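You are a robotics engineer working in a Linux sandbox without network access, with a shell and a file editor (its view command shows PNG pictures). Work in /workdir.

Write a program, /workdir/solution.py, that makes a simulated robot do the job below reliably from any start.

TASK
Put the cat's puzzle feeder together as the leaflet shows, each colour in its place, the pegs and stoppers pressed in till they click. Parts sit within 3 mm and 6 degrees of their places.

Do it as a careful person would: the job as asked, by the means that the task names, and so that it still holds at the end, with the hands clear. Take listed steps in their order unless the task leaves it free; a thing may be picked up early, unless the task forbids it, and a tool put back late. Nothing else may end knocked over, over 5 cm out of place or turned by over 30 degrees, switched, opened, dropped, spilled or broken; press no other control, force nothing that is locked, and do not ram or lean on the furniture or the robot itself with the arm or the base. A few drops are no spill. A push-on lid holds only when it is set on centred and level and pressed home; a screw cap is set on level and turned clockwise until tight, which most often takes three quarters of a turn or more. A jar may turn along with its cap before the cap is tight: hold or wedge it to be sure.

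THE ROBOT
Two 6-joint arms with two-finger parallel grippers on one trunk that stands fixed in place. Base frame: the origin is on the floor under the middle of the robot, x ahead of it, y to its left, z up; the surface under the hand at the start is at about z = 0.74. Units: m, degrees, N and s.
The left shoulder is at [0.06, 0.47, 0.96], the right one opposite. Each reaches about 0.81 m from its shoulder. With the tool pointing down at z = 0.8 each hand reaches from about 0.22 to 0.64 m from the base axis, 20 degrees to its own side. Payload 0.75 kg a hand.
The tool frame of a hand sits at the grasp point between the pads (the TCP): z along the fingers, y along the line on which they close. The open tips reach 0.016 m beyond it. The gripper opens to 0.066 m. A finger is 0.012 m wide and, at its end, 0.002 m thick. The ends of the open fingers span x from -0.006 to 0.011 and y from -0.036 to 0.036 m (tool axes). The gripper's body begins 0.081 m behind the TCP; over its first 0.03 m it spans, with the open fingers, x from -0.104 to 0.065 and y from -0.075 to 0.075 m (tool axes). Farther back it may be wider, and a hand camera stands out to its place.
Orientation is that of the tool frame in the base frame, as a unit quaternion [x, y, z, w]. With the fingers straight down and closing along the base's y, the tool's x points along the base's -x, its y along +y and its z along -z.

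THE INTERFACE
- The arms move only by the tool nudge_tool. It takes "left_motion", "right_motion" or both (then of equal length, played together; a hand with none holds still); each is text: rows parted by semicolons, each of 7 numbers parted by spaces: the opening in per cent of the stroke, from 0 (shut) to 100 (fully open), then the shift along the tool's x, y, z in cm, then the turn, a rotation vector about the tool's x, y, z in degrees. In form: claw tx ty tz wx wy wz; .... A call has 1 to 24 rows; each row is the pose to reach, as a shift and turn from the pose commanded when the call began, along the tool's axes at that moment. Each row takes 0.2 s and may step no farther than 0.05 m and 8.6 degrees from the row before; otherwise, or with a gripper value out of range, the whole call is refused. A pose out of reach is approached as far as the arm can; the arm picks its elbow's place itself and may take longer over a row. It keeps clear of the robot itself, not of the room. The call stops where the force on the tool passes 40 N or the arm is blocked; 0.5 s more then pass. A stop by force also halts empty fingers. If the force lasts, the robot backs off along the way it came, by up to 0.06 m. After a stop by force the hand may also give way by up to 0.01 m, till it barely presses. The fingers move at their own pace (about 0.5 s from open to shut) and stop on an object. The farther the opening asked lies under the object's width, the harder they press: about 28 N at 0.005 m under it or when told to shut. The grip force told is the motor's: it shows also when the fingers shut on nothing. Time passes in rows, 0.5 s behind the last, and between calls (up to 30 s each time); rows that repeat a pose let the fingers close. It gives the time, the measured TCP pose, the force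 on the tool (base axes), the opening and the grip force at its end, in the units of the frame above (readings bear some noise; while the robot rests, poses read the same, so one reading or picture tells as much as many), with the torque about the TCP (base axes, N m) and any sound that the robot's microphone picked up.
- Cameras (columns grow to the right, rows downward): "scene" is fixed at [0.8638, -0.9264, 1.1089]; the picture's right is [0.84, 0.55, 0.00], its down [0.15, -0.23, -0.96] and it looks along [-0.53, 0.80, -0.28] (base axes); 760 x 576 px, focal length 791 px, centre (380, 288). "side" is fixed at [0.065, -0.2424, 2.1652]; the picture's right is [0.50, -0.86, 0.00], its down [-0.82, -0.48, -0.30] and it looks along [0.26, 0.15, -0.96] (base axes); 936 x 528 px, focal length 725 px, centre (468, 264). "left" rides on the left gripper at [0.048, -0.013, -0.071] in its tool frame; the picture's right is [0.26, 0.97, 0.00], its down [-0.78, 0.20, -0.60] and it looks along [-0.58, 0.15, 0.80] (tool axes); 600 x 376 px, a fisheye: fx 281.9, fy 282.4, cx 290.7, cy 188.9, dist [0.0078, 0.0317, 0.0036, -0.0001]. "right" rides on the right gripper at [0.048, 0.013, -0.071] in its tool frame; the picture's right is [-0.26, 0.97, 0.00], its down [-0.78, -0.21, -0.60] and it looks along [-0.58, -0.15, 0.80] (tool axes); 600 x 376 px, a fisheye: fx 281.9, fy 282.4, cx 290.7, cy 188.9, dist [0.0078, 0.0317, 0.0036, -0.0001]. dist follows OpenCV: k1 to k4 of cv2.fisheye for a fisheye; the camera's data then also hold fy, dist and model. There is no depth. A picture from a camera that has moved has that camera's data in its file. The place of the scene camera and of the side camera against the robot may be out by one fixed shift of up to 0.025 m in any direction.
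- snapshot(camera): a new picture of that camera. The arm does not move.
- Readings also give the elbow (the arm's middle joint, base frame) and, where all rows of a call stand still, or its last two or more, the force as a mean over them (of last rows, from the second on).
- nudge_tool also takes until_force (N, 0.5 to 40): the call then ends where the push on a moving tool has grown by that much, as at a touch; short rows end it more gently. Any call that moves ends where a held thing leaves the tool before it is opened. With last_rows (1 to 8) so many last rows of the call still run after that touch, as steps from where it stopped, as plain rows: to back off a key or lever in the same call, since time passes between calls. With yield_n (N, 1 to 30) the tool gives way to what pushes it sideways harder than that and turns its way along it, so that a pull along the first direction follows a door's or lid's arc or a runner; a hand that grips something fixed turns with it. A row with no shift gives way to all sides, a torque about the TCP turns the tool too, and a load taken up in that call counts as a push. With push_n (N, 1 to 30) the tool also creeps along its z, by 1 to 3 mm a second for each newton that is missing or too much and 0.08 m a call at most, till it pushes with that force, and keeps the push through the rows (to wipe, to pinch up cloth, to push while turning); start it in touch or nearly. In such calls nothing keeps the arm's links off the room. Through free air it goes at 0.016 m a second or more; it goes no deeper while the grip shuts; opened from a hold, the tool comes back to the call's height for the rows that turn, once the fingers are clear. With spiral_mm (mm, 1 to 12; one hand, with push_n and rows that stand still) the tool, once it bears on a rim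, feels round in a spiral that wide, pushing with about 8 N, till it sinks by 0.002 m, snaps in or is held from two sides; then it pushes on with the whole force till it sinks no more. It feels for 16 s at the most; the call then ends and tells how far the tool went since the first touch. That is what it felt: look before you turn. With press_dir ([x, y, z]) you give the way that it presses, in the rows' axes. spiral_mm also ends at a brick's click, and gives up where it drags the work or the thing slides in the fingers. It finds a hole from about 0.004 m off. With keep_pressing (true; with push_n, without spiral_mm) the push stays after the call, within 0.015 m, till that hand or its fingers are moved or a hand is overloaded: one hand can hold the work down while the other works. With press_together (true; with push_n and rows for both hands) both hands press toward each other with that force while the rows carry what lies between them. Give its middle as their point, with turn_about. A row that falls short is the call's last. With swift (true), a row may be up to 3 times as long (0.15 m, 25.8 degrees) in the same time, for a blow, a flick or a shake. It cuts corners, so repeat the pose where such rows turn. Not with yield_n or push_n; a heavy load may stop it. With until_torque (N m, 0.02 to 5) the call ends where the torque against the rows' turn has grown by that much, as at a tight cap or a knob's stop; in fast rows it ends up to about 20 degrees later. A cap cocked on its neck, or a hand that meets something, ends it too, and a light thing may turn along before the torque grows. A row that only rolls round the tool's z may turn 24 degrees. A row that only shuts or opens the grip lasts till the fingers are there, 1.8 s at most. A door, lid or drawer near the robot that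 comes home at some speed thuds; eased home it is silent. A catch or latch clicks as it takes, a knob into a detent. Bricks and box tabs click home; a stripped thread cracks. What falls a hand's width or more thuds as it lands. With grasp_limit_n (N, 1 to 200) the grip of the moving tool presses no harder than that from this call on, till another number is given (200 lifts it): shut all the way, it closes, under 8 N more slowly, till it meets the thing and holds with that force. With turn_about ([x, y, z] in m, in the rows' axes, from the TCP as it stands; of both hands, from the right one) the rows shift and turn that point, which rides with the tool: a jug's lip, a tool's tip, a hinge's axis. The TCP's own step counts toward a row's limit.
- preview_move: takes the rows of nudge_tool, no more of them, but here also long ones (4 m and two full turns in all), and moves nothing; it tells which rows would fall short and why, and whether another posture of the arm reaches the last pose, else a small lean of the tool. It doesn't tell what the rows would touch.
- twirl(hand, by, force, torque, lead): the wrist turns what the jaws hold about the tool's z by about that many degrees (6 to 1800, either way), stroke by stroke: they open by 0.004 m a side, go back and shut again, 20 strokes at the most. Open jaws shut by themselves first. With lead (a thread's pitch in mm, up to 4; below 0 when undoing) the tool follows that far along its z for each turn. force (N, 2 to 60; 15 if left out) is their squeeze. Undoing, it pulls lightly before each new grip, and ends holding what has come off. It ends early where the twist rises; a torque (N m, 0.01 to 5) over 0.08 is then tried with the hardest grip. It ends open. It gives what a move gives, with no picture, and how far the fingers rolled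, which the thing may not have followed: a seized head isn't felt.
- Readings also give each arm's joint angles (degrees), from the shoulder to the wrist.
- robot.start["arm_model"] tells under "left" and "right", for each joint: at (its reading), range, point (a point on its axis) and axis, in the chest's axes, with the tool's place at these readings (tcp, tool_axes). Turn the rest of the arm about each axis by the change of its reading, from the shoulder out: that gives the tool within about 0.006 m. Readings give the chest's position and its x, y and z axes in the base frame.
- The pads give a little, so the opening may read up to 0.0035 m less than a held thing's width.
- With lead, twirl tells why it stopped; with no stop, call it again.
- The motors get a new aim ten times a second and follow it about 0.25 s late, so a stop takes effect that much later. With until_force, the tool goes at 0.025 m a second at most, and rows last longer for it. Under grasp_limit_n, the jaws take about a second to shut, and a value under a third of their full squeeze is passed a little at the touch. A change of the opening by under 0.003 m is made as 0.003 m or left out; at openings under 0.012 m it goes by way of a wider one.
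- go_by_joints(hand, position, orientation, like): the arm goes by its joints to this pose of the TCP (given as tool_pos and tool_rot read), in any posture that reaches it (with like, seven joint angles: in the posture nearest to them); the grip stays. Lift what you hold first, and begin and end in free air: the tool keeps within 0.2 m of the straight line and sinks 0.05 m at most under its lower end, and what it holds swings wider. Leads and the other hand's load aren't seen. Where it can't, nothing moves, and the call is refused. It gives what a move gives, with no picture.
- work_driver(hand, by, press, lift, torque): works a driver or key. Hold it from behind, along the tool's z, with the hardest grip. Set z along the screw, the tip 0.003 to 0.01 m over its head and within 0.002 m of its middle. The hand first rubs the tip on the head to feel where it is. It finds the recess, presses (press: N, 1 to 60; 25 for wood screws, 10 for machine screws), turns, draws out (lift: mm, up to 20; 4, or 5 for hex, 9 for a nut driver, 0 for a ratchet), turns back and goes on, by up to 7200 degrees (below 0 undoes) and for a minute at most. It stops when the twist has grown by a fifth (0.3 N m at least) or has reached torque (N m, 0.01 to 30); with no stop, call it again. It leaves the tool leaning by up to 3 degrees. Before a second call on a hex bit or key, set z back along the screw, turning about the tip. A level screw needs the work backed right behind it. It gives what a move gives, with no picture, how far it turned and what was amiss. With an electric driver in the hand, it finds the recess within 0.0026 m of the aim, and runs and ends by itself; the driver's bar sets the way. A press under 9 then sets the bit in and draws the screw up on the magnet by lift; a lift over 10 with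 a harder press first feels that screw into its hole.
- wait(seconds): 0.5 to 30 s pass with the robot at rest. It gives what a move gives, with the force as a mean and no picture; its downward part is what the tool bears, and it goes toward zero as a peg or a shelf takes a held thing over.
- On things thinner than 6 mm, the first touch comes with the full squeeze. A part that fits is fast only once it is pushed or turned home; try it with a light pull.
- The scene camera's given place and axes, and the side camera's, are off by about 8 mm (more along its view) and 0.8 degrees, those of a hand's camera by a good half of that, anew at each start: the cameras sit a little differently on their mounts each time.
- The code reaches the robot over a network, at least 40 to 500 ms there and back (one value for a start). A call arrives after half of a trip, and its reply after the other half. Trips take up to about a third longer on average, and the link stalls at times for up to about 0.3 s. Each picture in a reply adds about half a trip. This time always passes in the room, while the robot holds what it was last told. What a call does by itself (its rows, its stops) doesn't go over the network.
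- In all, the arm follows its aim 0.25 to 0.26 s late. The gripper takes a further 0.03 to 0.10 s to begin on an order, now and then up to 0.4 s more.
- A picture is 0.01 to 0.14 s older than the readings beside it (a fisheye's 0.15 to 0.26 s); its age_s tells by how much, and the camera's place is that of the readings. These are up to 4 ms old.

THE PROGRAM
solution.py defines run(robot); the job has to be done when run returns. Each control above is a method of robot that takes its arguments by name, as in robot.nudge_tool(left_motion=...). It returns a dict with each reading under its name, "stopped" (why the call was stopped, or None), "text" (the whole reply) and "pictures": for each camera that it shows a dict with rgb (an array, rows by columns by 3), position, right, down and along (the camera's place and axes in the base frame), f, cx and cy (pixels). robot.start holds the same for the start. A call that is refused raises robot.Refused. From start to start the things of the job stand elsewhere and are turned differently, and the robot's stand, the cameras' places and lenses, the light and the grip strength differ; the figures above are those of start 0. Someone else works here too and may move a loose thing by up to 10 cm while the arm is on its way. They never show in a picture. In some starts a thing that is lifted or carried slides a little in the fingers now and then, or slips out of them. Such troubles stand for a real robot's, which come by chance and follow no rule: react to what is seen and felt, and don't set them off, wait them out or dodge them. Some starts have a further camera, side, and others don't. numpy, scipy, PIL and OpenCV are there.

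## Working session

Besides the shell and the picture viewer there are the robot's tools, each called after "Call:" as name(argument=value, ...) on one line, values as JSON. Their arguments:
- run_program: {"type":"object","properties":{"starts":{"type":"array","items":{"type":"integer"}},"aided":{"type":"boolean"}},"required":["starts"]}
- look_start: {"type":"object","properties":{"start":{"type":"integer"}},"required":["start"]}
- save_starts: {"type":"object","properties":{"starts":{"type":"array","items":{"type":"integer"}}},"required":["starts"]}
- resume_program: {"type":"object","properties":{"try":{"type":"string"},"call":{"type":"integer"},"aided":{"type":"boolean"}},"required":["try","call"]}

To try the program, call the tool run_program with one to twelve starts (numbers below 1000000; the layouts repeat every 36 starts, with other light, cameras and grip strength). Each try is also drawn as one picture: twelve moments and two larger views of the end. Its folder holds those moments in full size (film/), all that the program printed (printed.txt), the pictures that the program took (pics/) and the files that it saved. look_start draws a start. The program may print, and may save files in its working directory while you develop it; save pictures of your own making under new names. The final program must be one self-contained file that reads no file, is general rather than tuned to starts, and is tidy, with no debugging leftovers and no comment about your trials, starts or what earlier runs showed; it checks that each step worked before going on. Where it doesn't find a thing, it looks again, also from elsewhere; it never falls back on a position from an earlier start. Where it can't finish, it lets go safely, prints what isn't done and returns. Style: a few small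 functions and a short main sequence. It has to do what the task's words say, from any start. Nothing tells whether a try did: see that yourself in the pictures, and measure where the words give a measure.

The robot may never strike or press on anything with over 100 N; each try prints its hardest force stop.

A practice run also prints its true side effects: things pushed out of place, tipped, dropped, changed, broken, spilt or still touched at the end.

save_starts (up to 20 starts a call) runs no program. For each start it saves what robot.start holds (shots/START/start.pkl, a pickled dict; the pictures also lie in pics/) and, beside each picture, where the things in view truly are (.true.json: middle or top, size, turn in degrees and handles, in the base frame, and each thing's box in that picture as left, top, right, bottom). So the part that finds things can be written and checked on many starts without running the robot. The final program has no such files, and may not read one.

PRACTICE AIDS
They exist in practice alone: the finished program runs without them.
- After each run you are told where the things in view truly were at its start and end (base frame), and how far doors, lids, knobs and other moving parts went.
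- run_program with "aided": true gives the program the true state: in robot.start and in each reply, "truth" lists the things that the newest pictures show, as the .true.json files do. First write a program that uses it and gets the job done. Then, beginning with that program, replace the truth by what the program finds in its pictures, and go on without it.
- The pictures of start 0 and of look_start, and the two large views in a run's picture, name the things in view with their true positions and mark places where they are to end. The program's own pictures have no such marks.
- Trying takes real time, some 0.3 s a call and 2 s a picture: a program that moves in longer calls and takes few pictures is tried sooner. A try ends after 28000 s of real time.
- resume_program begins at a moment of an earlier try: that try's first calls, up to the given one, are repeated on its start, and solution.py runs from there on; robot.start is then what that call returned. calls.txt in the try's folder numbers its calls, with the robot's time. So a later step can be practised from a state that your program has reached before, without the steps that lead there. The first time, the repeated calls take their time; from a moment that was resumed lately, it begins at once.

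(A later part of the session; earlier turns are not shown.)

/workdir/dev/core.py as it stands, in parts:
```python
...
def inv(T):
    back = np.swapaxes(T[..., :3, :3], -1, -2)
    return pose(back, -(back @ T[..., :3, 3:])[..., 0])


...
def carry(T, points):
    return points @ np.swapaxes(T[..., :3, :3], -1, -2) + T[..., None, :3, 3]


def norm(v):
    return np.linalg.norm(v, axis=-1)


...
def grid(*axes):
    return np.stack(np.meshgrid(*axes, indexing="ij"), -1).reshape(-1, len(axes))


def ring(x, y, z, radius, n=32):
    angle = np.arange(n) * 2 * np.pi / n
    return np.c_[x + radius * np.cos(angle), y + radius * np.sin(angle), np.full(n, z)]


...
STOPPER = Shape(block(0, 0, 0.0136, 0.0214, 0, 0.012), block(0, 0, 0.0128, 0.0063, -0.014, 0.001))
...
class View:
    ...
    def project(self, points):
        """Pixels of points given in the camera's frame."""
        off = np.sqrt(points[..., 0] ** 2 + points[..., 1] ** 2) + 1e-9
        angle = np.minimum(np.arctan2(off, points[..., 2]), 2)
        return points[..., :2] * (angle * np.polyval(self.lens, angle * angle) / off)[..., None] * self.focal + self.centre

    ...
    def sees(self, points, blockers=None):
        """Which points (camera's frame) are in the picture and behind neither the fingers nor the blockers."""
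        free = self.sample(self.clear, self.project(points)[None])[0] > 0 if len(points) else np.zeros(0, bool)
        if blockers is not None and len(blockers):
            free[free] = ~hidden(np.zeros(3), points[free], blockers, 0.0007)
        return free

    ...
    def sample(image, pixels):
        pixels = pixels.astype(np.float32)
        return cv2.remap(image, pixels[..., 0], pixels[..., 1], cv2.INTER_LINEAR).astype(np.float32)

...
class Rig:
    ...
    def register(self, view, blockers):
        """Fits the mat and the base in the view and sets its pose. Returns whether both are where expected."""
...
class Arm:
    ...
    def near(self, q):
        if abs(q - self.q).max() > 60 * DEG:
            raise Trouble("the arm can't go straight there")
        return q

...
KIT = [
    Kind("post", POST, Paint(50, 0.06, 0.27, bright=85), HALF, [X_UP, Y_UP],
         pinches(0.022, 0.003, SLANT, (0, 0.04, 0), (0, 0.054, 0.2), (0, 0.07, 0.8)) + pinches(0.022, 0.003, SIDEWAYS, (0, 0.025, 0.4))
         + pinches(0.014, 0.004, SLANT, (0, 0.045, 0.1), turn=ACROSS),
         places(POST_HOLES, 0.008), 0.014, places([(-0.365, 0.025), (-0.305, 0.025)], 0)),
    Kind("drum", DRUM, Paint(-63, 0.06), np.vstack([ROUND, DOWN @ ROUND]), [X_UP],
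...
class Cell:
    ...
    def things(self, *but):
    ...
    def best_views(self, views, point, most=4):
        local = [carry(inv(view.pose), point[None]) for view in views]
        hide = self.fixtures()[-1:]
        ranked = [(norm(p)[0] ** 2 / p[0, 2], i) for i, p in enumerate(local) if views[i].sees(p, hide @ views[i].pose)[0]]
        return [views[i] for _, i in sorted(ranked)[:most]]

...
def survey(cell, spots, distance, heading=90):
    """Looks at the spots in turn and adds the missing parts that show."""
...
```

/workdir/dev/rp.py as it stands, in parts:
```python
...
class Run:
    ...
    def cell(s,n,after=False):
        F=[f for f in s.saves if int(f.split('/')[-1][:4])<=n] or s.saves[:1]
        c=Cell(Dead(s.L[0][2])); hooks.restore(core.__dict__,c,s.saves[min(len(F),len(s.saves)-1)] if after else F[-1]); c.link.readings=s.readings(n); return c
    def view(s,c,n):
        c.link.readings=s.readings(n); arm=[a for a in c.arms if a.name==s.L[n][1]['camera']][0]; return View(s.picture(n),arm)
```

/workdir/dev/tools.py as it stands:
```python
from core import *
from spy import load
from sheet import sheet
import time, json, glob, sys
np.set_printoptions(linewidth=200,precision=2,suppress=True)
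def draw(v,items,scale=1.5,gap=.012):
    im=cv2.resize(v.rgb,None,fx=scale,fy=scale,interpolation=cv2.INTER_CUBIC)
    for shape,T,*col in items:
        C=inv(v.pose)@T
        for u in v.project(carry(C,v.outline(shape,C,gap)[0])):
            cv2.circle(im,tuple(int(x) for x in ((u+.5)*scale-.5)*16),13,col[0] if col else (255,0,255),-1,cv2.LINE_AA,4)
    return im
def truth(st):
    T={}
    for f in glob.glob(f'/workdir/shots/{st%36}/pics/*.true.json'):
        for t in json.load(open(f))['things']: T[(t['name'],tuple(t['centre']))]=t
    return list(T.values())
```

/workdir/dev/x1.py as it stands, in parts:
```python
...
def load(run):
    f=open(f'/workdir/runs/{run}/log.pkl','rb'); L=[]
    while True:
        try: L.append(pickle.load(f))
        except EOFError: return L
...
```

View /workdir/pics/a.png

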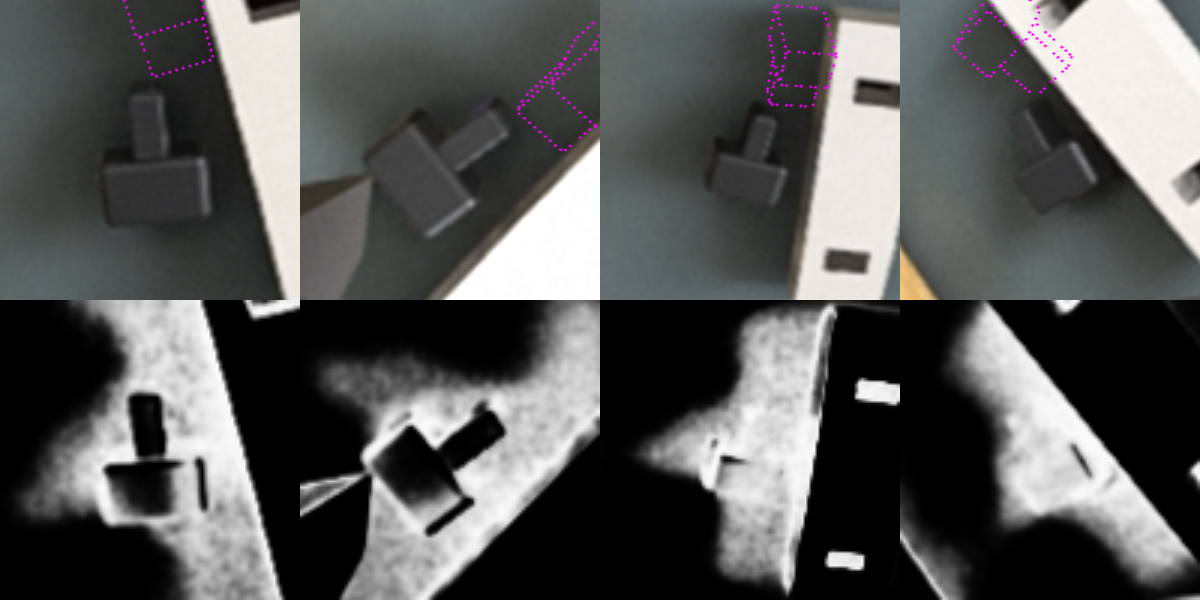

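```bash
cd /workdir/dev; export OMP_NUM_THREADS=1 OPENBLAS_NUM_THREADS=1; cat > d6.py <<'E'
"collects stopper poses at the start for each layout"
from rp import *
import collections
S=collections.defaultdict(list)
for r in sorted(glob.glob('/workdir/runs/0[12][01289]_*')):
    name=r.split('/')[-1]
    if name[:3] not in ('018','019','020','021','022'): continue
    lay=int(name.split('start')[1])%36; L=open(r+'/trace.txt').read().split('\n'); seen=[]
    d0=pickle.load(open(sorted(glob.glob(r+'/v/*.pkl'))[0],'rb'))
    for i,T,g,s in d0['parts']:
        if i==2: S[lay].append((name,T,s))
out={}
for lay in sorted(S):
    groups=[]
    for name,T,s in S[lay]:
        p=carry(T,STOPPER.middle[None])[0]
        for g in groups:
            if norm(g[0]-p)<.008: g[1].append((name,T)); break
        else: groups.append((p,[(name,T)]))
    print(lay,len({n for n,_,_ in S[lay]}),*['%s%s x%d'%((p*1e3).round().astype(int),'XYZ'[abs(g[0][1][2,:3]).argmax()],len(g)) for p,g in groups])
    out[lay]=[g[-1][1] for p,g in groups]
pickle.dump(out,open('stoppers.pkl','wb'))
E
python d6.py
```

```text
0 1 [-159 -149    7]X x1 [-364  -55    8]X x1
1 2 [-183  136    7]X x2 [-73 165  -2]Y x2
2 2 [-368  -43    7]X x2 [-247   57    7]X x2
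3 1 [-119  157   -3]Y x1 [ -25 -158    7]X x1
4 1 [ -72 -170    7]X x1 [-448   21    3]Z x1
5 2 [-341  -32    7]X x2 [-190   67    7]X x2
6 1 [-158 -160    7]X x1 [-234 -149    7]X x1
7 1 [-207  125    6]X x1 [ -44 -163    7]X x1
8 1 [  49 -165    7]X x1 [-364  -55    8]X x1
9 1 [-411   11    8]X x1 [-452   92   -3]X x1
10 1 [-195  133    6]X x1 [ -8 130   6]X x1
11 1 [110 128   6]X x1 [-338  134    9]X x1
12 1 [  44 -122    7]X x1 [-456   49   -3]Y x1
13 1 [-277  -69    7]X x1 [ -79 -130    7]X x1
14 3 [-265   18    7]X x3 [-88 170  -3]Y x3
15 3 [-265  159    0]Y x3 [-255   33    7]X x3
16 1 [-151  146    2]Y x1 [ -25 -148    7]X x1
17 1 [-202  113    6]X x1 [-159 -144    7]X x1
18 1 [-262   24    7]X x1 [-48 163  -3]Y x1
19 1 [-328  -59    8]X x1 [-441 -146   -2]Y x1
20 2 [-148  160   -3]Y x2 [-189  172    1]Z x2
21 1 [-177  172   -5]X x1 [ -47 -136    5]X x1
22 2 [-173  133    6]X x2 [-185   47    7]X x1
23 1 [-199  111    7]X x1 [-111 -140    7]X x1
24 2 [-104  126    6]X x2 [130 146   1]Y x2
25 1 [-196  114    6]X x1 [  33 -136    7]X x1
26 1 [ -87 -152    7]X x1 [-123  177    2]X x1
27 1 [-410  110    7]X x1 [-163  126    5]X x1
28 2 [-296  163   -5]X x2 [-139  -96    9]X x1
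29 1 [-258   47    6]X x1 [-451  -10   -5]X x1
30 2 [-142 -141    8]X x2 [ -99 -152    7]X x2
31 1 [-71 152  -3]Y x1
32 1 [-45 134   6]X x1 [-160 -158    9]X x1
33 1 [-265 -157    7]X x1 [-449 -100   -2]Y x1
34 1 [  26 -159    7]X x1 [ 63 166  -1]Y x1
35 3 [-321 -133    8]X x3 [-243   -4    7]X x3
```

```bash
cd /workdir/dev; export OMP_NUM_THREADS=1 OPENBLAS_NUM_THREADS=1; cat > sv.py <<'E'
"cached first-survey views"
from rp import *
NAMES=[r.split('/')[-1] for r in sorted(glob.glob('/workdir/runs/0[12]*_*')) if r.split('/')[-1][:3] in ('018','019','020','021','022') and '395' not in r]
ST=pickle.load(open('/workdir/dev/stoppers.pkl','rb'))
def scene(name):
    R=Run(name); c=R.cell(0); f=R.dir+'/survey.pkl'; L=open(R.dir+'/trace.txt').read().split('\n')
    end=int([l for l in L if l[5:11]=='survey'][0][:4]); ns=[n for n in R.snaps if n<=end][-14:]
    views=[R.view(c,n) for n in ns]
    if not os.path.exists(f):
        for v in views: c.rig.register(v,c.things())
        for v in views: c.rig.register(v,c.things())
        pickle.dump([v.pose for v in views],open(f,'wb'))
    for v,T in zip(views,pickle.load(open(f,'rb'))): v.pose=T
    c.parts=[p for p in c.parts if p.kind is not KIT[2]]; c.views=views
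    return c,views,ST[int(name.split('start')[1])%36]
import os
E
cat > d7.py <<'E'
from sv import *
ims=[];lab=[]
for name in NAMES[int(sys.argv[1])::2]:
    c,views,Ts=scene(name)
    for T in Ts:
        p=carry(T,STOPPER.middle[None])[0]; near=c.best_views(views,p)
        if not near: print(name,'unseen'); continue
        v=near[0]; rgb=cv2.GaussianBlur(v.rgb*v.arm.gains.astype(np.float32),(0,0),1.2)
        inner=carry(T,grid([-.003,0,.003],[-.005,0,.005],[.004,.008])); ringp=p+ring(0,0,-.005,.019,24)
        def col(P):
            q=carry(inv(v.pose),P); ok=v.sees(q); x=v.sample(rgb,v.project(q)[None])[0][ok]; return x
        def feat(x):
            l=x.sum(-1)+30; return np.c_[x.sum(-1)/3,100*(x[:,0]-x[:,2])/l,100*(2*x[:,1]-x[:,0]-x[:,2])/l]
        a,b=feat(col(inner)),feat(col(ringp)); 
        if len(a)<3 or len(b)<6: continue
        b=b[np.argsort(b[:,0])[:len(b)//3]]
        print(name[-3:],v.arm.name[0],np.median(a,0).round(1),np.median(b,0).round(1))
E
(python d7.py 0 > o1.txt & python d7.py 1 > o2.txt; wait); cat o1.txt o2.txt | sed 's/  */ /g' | paste - - - | cut -c1-170
```

```text
253 l [40.1 -0.4 -0.6] [69.4 -4.6 2. ]	253 l [26. 10.2 -1.1] [78.3 19.1 -0.1]	257 l [54.4 -2.8 -1. ] [73. -5. 1.7]
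257 l [56.9 -2.9 -0.9] [58.1 -3.1 1.2]	272 l [24.8 4.1 -2. ] [56. 15.8 -1.1]	272 l [26.8 -0.8 -2.8] [56.2 20.3 0.2]
276 l [47.4 -1.9 -1.1] [59.5 -2.5 2.2]	276 r [37.1 0.3 -1.7] [89.9 4. -1.9]	282 l [68.4 -2.3 -0.7] [87.1 -5.4 1.9]
282 l [71.1 -2.1 -0.7] [97. -5.3 2. ]	292 l [61.9 -2.8 0.1] [76.3 -6.1 2.1]	292 l [57.3 8.8 -5.5] [122.1 24.4 0.1]
295 l [40.2 -0.7 -0. ] [64.4 -4.6 2.6]	295 l [55.8 -3.6 0.1] [69.5 -6.5 2.5]	298 l [42.8 -1.9 -0.1] [65.7 -5.7 2.8]
298 r [37.4 -0.8 1.5] [117.4 15.1 8.8]	300 r [66.5 -1.4 -1.6] [77. -4. 0.7]	300 l [56.7 3.3 -2. ] [133.3 25.9 -1.6]
302 l [54. -3. -1.5] [68.5 -4. 0.3]	302 l [88.4 -4. -2. ] [94.3 18.5 -0.8]	306 l [41.6 0.4 -0.8] [93.2 8.6 1.1]
309 l [48.2 -1.3 -1.3] [65.9 8.6 -1. ]	309 l [60.9 -2.8 -1.3] [78.5 -6.1 1.5]	313 l [56. -2.2 -0.7] [60.6 -2.7 -0. ]
313 r [77.8 -2. -1.6] [88. -3.3 1. ]	315 l [68.5 -2.6 -1.5] [94.3 -6.9 1. ]	315 l [56.4 -2.2 -1.5] [57.1 0.3 -1. ]
319 l [75.1 -3.1 -0.5] [84.9 12.7 0.4]	325 l [44.1 -1.3 -0.6] [69.4 -4.4 1.6]	325 l [28.6 7.9 -1.4] [80.9 14.7 -0.4]
339 l [35.7 4.1 -1.6] [72.8 18. -1. ]	339 l [39.1 -1. -0.4] [44.9 -4.4 1.9]	348 l [44.3 -1.4 -0.2] [59.3 -2.4 2. ]
348 r [44. -0.4 -1.4] [100. 0.4 -0.2]	356 l [53.9 -0.8 -0. ] [80.5 -4.8 2.4]	356 l [72.7 -0.8 0.1] [97. -4.3 3.2]
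358 r [88.8 -2.1 -1.1] [94.8 -4.2 1.8]	358 r [34.9 4.6 -2. ] [81.2 22. -3.5]	360 l [56.4 -3. -0.7] [53.8 -5.8 1.8]
360 l [59.9 -2.9 -0.7] [65.3 -5.7 2.6]	363 l [49.1 -0. -0.3] [90.5 2.5 2.3]	363 l [59.8 -2.7 0.1] [79.6 -5.5 2.1]
374 l [73.1 -3. -1.6] [89.5 19.2 0.2]	376 l [38.7 -2. -1. ] [81.2 3.4 -0.2]	376 l [64.1 -2.3 -0.6] [76.8 -3.1 2. ]
390 l [60. -2.5 -1.2] [68.1 -5.3 2. ]	390 l [61.3 -2.6 -1. ] [73.1 -5.8 1.8]	254 l [63.9 -3.4 -0.4] [61.9 -6. 1.9]
254 l [61.6 -2.9 -0.4] [64.7 -4.1 0.9]	267 l [28.7 3.1 -0.9] [60.4 16.7 -0.8]	267 l [42.9 -1.6 -0.7] [40.7 -2.6 1.6]
274 l [60.5 -1.3 -1.2] [72.6 5.5 -1.6]	274 l [59.6 -2.1 -1.1] [50.1 -3.3 1.3]	280 l [29.3 3.5 -0.7] [74.6 22.5 -1.7]
280 l [47.5 0.1 0.4] [61.2 -1.7 2.8]	287 l [74.9 -2.3 -1.1] [79.6 -5.8 1.2]	287 l [56.1 -1.7 -0.9] [57.1 -2.3 0.4]
294 l [68.9 -1.6 -0.3] [87.5 -3.4 2.6]	294 l [76.4 -3.7 -0.5] [91.5 -3.8 2.6]	297 l [68. -2.2 -0.4] [77.6 -5. 3.2]
297 l [62.2 -2.9 -0.3] [83.4 24.5 -2.1]	299 r [51.9 -1.2 -1.8] [47.6 -1.1 -0.3]	299 l [54.3 -1.8 -0.9] [72.6 20.8 -1.6]
301 l [66.6 -2.6 -0.2] [91.7 -5. 2.6]	301 l [56.8 -1.8 -0.1] [74.7 -4.7 2.4]	305 l [52.2 -2.2 0.5] [65.7 -4.6 3.2]
305 l [66.4 -2.4 0.6] [79.2 -5.5 3.6]	307 l [60.3 -2. -1.2] [95.4 -6.4 1.7]	307 l [47. 4.9 -2.5] [92.1 22.1 -3.1]
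311 l [40.8 -0.9 -0.1] [50.1 -1.5 -0.6]	311 l [62.8 -2.6 -0.8] [78.4 -5.9 1.5]	314 l [60.9 -3.8 0.2] [63.7 -7.2 2.9]
314 l [37.4 -0.8 -0.1] [50. 12.3 0.6]	317 l [58.1 -3.1 0. ] [55.6 -6.5 2.5]	317 l [71.1 -2.8 -0.2] [108. 20. 2.]
338 l [46.3 -2.5 -0.8] [67.9 -5.3 2.3]	338 l [71.2 -4.8 -1.4] [86.5 18.5 -0.1]	329 l [55. -2.2 -0.2] [65.9 -6.4 2.1]
329 l [53.8 -1.7 -0.1] [55.2 -1.7 1.2]	344 l [27.1 9.5 -1.3] [65.4 22.6 -0.1]	344 l [51.2 2. -1.3] [60.1 24. -0.2]
352 l [57.8 0.6 -1.1] [99.5 13.4 -1. ]	352 l [52.8 -1.6 -0.1] [69.4 -3.8 2.4]	357 l [60.4 -3.1 0.5] [71.4 -3.5 2.8]
357 l [57.5 3.8 -0.7] [105.9 26.7 -3.6]	359 l [65.4 -1.8 -1.1] [74.5 -5.4 1.8]	359 l [59.7 -1.4 -1.3] [62.6 -2.3 0.1]
362 l [68.4 -2.9 0.5] [95.3 -5.7 3.5]	362 l [65.3 -2.7 0.1] [66.2 -3.9 0.7]	368 r [74.8 -2.3 -2.2] [81.3 -5.7 -0.2]
368 l [61.2 -2.6 -0.6] [98.9 -5.6 2.3]	375 l [32.7 3.1 -2.4] [71.5 19.1 -0.9]	375 l [42.9 -1.4 -0.5] [63.5 -5.1 2. ]
382 l [55.3 -2.4 -0.5] [55.2 -0.5 -0.2]	382 l [50.4 -2.2 -0.5] [36.6 -0.5 2.3]	
```

```bash
cd /workdir; wc -l src/*; cat src/p3_vision.py
```

```text
  177 src/p1_geometry.py
  102 src/p2_models.py
  198 src/p3_vision.py
  235 src/p4_arm.py
  180 src/p5_plan.py
  271 src/p6_cell.py
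  155 src/p7_route.py
  430 src/p8_work.py
 1748 total
# ---------------------------------------------------------------- pictures

Paint = namedtuple("Paint", "hue dull vivid dark bright shade", defaults=(1, 0, 300, 9))


class View:
    """One picture of a hand camera, with the arm's readings and the camera's pose."""

    def __init__(self, picture, arm, fingers=True):
        self.picture, self.rgb, self.arm, self.maps = picture, picture["rgb"], arm, {}
        self.focal, self.centre = np.array([picture["f"], picture["fy"]]), np.array([picture["cx"], picture["cy"]])
        self.lens = np.r_[picture["dist"][::-1], 1]
        self.q, self.pose = arm.q, arm.tool() @ arm.mount
        self.tones = (cv2.GaussianBlur(np.sqrt(self.rgb + np.float32(8)), (0, 0), 0.7) * 320).astype(np.int16)
        self.clear = cv2.circle(np.zeros(self.rgb.shape[:2], np.uint8), self.centre.astype(int), 307, 1, -1)
        for side, corners in product((1, -1) if fingers else (), FINGER_FACETS):
            self.blot(self.clear, carry(inv(arm.mount), (corners + arm.width / 2 * Y) * [1, side, 1]))
        self.clear = cv2.erode(self.clear, np.ones((7, 7)), borderValue=0)

    def project(self, points):
        """Pixels of points given in the camera's frame."""
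        off = np.sqrt(points[..., 0] ** 2 + points[..., 1] ** 2) + 1e-9
        angle = np.minimum(np.arctan2(off, points[..., 2]), 2)
        return points[..., :2] * (angle * np.polyval(self.lens, angle * angle) / off)[..., None] * self.focal + self.centre

    def blot(self, mask, rim):
        cv2.fillPoly(mask, [self.project(rim).round().astype(np.int32)], 0)

    def sees(self, points, blockers=None):
        """Which points (camera's frame) are in the picture and behind neither the fingers nor the blockers."""
        free = self.sample(self.clear, self.project(points)[None])[0] > 0 if len(points) else np.zeros(0, bool)
        if blockers is not None and len(blockers):
            free[free] = ~hidden(np.zeros(3), points[free], blockers, 0.0007)
        return free

    def outline(self, shape, T, gap, blockers=None):
        """The part of the shape's outline that shows when the shape stands at T in the camera's frame."""
        outline = shape.outline(inv(T)[:3, 3], gap)
        seen = self.sees(carry(T, outline[0]), blockers)
        return [a[seen] for a in outline]

    @staticmethod
    def sample(image, pixels):
        pixels = pixels.astype(np.float32)
        return cv2.remap(image, pixels[..., 0], pixels[..., 1], cv2.INTER_LINEAR).astype(np.float32)

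    def likeness(self, paint):
        """How much each pixel looks like a paint, 0 to 255: by hue, saturation, brightness and brightness against what is round it."""
        if paint not in self.maps:
            hue, dull, vivid, dark, bright, shade = paint
            r, g, b = cv2.split(cv2.GaussianBlur(self.rgb * self.arm.gains.astype(np.float32), (0, 0), 0.8))
            light = r + g + b
            tint = (r - g + 0.577j * (r + g - 2 * b)) / (light + 30) * np.complex64(np.exp(-1j * hue * DEG))
            stray = abs(tint.imag) / (0.03 + 0.13 * abs(tint.real))
            margins = (np.minimum(tint.real - dull, vivid - tint.real) / (0.02 + 0.15 * dull), (1 - stray) * 3,
                       np.minimum(light - 3 * dark, 3 * bright - light) / 30, (shade - light / (cv2.blur(light, (61, 61)) + 1)) / 0.06)
            self.maps[paint] = (255 * np.prod([0.5 + 0.5 * np.tanh(m) for m in margins], 0)).astype(np.uint8)
        return self.maps[paint]

    def edge_map(self, blur):
        """Blurred edge strength as a vector at twice the edge's angle, so that crossing edges count against."""
        if blur not in self.maps:
            du, dv = (cv2.Sobel(self.tones, cv2.CV_32F, *order) / 64 for order in ((1, 0), (0, 1)))
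            uu, uv, vv = (cv2.transform(a, np.ones((1, 3))) for a in (du * du, du * dv, dv * dv))
            strength = np.dstack([vv - uu, -2 * uv]) / (np.sqrt(uu + vv)[..., None] + 15) ** 2
            self.maps[blur] = (cv2.GaussianBlur(strength * self.clear[..., None], (0, 0), blur) * (1 + blur) * 500).astype(np.int16)
        return self.maps[blur]

    def match(self, outline, poses, blur):
        """How well the outline lies on edges at each pose (camera's frame), summed over its points."""
        points, along, plain = outline
        if not len(points):
            return np.zeros(len(poses))
        if len(poses) > 2000:
            return np.concatenate([self.match(outline, some, blur) for some in np.array_split(poses, len(poses) // 1000)])
        pixels = self.project(carry(poses, points))
        u, v = np.moveaxis(self.project(carry(poses, points + 1e-4 * along)) - pixels, -1, 0)
        edge = self.sample(self.edge_map(blur), pixels)
        return ((edge[..., 0] * (u * u - v * v) + edge[..., 1] * 2 * u * v) / (u * u + v * v + 1e-12)) @ plain / 1000

    def nearest_edges(self, pixels, across, reach):
        """The offset to the best edge across each pixel, and a weight for it."""
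        steps = np.arange(-reach - 1, reach + 1.01, 0.5)
        line = pixels[:, None] + steps[:, None] * across[:, None]
        tones = sum(self.sample(self.tones, line + k * across[:, None, ::-1] * [1, -1]) for k in (-1.2, 0, 1.2)) / 48
        slope = norm(tones[:, 2:] - tones[:, :-2])
        before, here, after = slope[:, :-2], slope[:, 1:-1], slope[:, 2:]
        weight = ((here >= after) & (here > before)) * (here / (here + 12)) ** 2
        best = np.arange(len(pixels)), np.argmax(weight * np.exp(-(steps[2:-2] / reach) ** 2), 1)
        fine = 0.25 * (after - before)[best] / np.maximum((2 * here - before - after)[best], 1e-6)
        return steps[2:-2][best[1]] + np.clip(fine, -0.5, 0.5), weight[best]


@dataclass
class Fit:
    x: np.ndarray
    spread: np.ndarray
    hits: np.ndarray
    counts: np.ndarray

    @property
    def share(self):
        return self.hits.sum() / (self.counts.sum() + 5)


def climb(frames, targets, spread, blurs, tries=400):
    """A random search for the offsets, on less and less blurred edges."""
    best, root = np.zeros((1, len(spread))), np.linalg.cholesky(spread)
    for k, blur in enumerate(blurs):
        x = best[RNG.integers(len(best), size=tries)] + 0.65 ** k * RNG.normal(size=(tries, len(root))) @ root.T
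        x[:len(best)] = best
        poses = frames(x)
        score = sum(view.match(view.outline(shape, poses[0, i], 0.03, blockers), poses[:, i], blur)
                    for i, (view, shape, blockers) in enumerate(targets))
        best = x[np.argsort(-score)[:6]]
    return best[0]


def fit(frames, targets, spread, blurs=(), reaches=(5, 3, 2, 2), gap=0.012, trust=1.0):
    """Finds the offsets x that lay outlines on picture edges, given their prior covariance and the trust in an edge point.

    targets lists (view, shape, blockers); frames maps rows of x to each target's pose in its camera's frame.
    """
    x, prior = climb(frames, targets, spread, blurs), np.linalg.inv(spread) / trust
    for reach in reaches:
        poses = frames(x + 1e-6 * np.eye(len(x) + 1, len(x), -1))
        rows = [np.zeros((0, len(x) + 4))]
        for i, (view, shape, blockers) in enumerate(targets):
            points, along, plain = view.outline(shape, poses[0, i], gap, blockers)
            if len(points):
                pixels = view.project(carry(poses[:, i], points))
                across = unit(view.project(carry(poses[0, i], points + 1e-4 * along)) - pixels[0])[:, ::-1] * [1, -1]
                slopes = ((pixels[1:] - pixels[0]) * across).sum(-1).T / 1e-6
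                rows.append(np.c_[(slopes, *view.nearest_edges(pixels[0], across, reach), plain, np.full(len(points), i))])
        rows, step = np.vstack(rows), 0 * x
        slopes, (offset, weight, plain, which) = rows[:, :-4], rows[:, -4:].T
        for _ in range(4):
            weighted = slopes.T * 2 * weight * plain / (1 + ((offset - slopes @ step) * 4 / reach) ** 2)
            information = weighted @ slopes + prior
            step = np.linalg.solve(information, weighted @ offset - prior @ x)
        x = x + step
    hit = (abs(offset - slopes @ step) < 1) & (weight > 0.12)
    return Fit(x, np.linalg.inv(information), *(np.bincount(which.astype(int), w, len(targets)) for w in (hit * plain, plain)))


def fit_pose(shape, T, views, sigma, about=None, blockers=lambda view: None, **options):
    """Refines the pose of a shape in several views; sigma is the prior spread of a twist in the frame about."""
    about, cameras = T if about is None else about, np.array([inv(view.pose) for view in views])
    found = fit(lambda x: cameras @ (about @ twist(x) @ inv(about) @ T)[:, None],
                [(view, shape, blockers(view)) for view in views], np.diag(np.square(sigma)), **options)
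    return about @ twist(found.x) @ inv(about) @ T, found


def painted(paint, points, views, masks):
    """How well the points (rows, columns, 3) show the paint, as a mean over the views that see them."""
    total, weight = 0, 4
    for view, mask in zip(views, masks):
        local = carry(inv(view.pose).astype(np.float32), points.astype(np.float32))
        pixels = view.project(local)
        seen = view.sample(mask, pixels) / (norm(local) ** 2 + 0.02)
        total, weight = total + seen * view.sample(view.likeness(paint), pixels) / 255, weight + seen
    return total / weight


def spill(paint, shape, T, views, masks):
    """How much paint shows just round the shape's silhouette, as a share of that silhouette."""
    square, shares = grid(*[np.linspace(-1.5, 1.5, 21)] * 2) * shape.radius, []
    for view, mask in zip(views, masks):
        eye, points = view.pose[:3, 3], carry(T, shape.middle[None]) + square @ view.pose[:3, :2].T
        covered = hidden(eye, 2 * points - eye, shape.bounds(T), 0.0008)
        shares.append(painted(paint, points[None], [view], [mask])[0] @ ~covered / (covered.sum() + 1))
    return np.mean(shares)


def sweep(shape, poses, views, sigma, blurs, keep=6):
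    """Tries a shape that shows from above at many poses, and refines the best few that differ."""
    score, found = 0, []
    for camera, view in ((inv(view.pose), view) for view in views):
        score += view.match(shape.outline(inv(camera @ poses[len(poses) // 2])[:3, 3], 0.06), camera @ poses, blurs[0])
    poses = poses[np.argsort(-score)[:2000]]
    while len(found) < keep and len(poses):
        found.append(fit_pose(shape, poses[0], views, sigma, blurs=blurs, reaches=(6, 4, 3, 2)))
        poses = poses[norm(carry(poses, shape.corners) - carry(poses[0], shape.corners)).max(1) > 0.03]
    return max(found, key=lambda one: one[1].hits.sum() * one[1].share)


def find_mount(pictures, arm):
    """Where the camera sits on the hand, from the open fingers in its pictures, and how well they match."""
    views = [View(picture, arm, False) for picture in pictures]
    for view in views:
        view.pose = np.eye(4)
    guesses = shift(grid(*[0.002 * np.arange(-n, n + 1) for n in (9, 9, 15)])) @ inv(MOUNTS[arm.side])
    score = sum(view.match(OpenFingers.outline(), guesses, 4) for view in views)
    T, found = max((fit_pose(OpenFingers, T, views, np.array([4, 4, 5, 4, 4, 4]) * 1e-3, blurs=(4, 2.5, 2.5, 1.5, 1), reaches=(6, 4, 3, 2))
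                    for T in guesses[np.argsort(-score)[:4]]), key=lambda one: one[1].share)
    return inv(T), found.share
```

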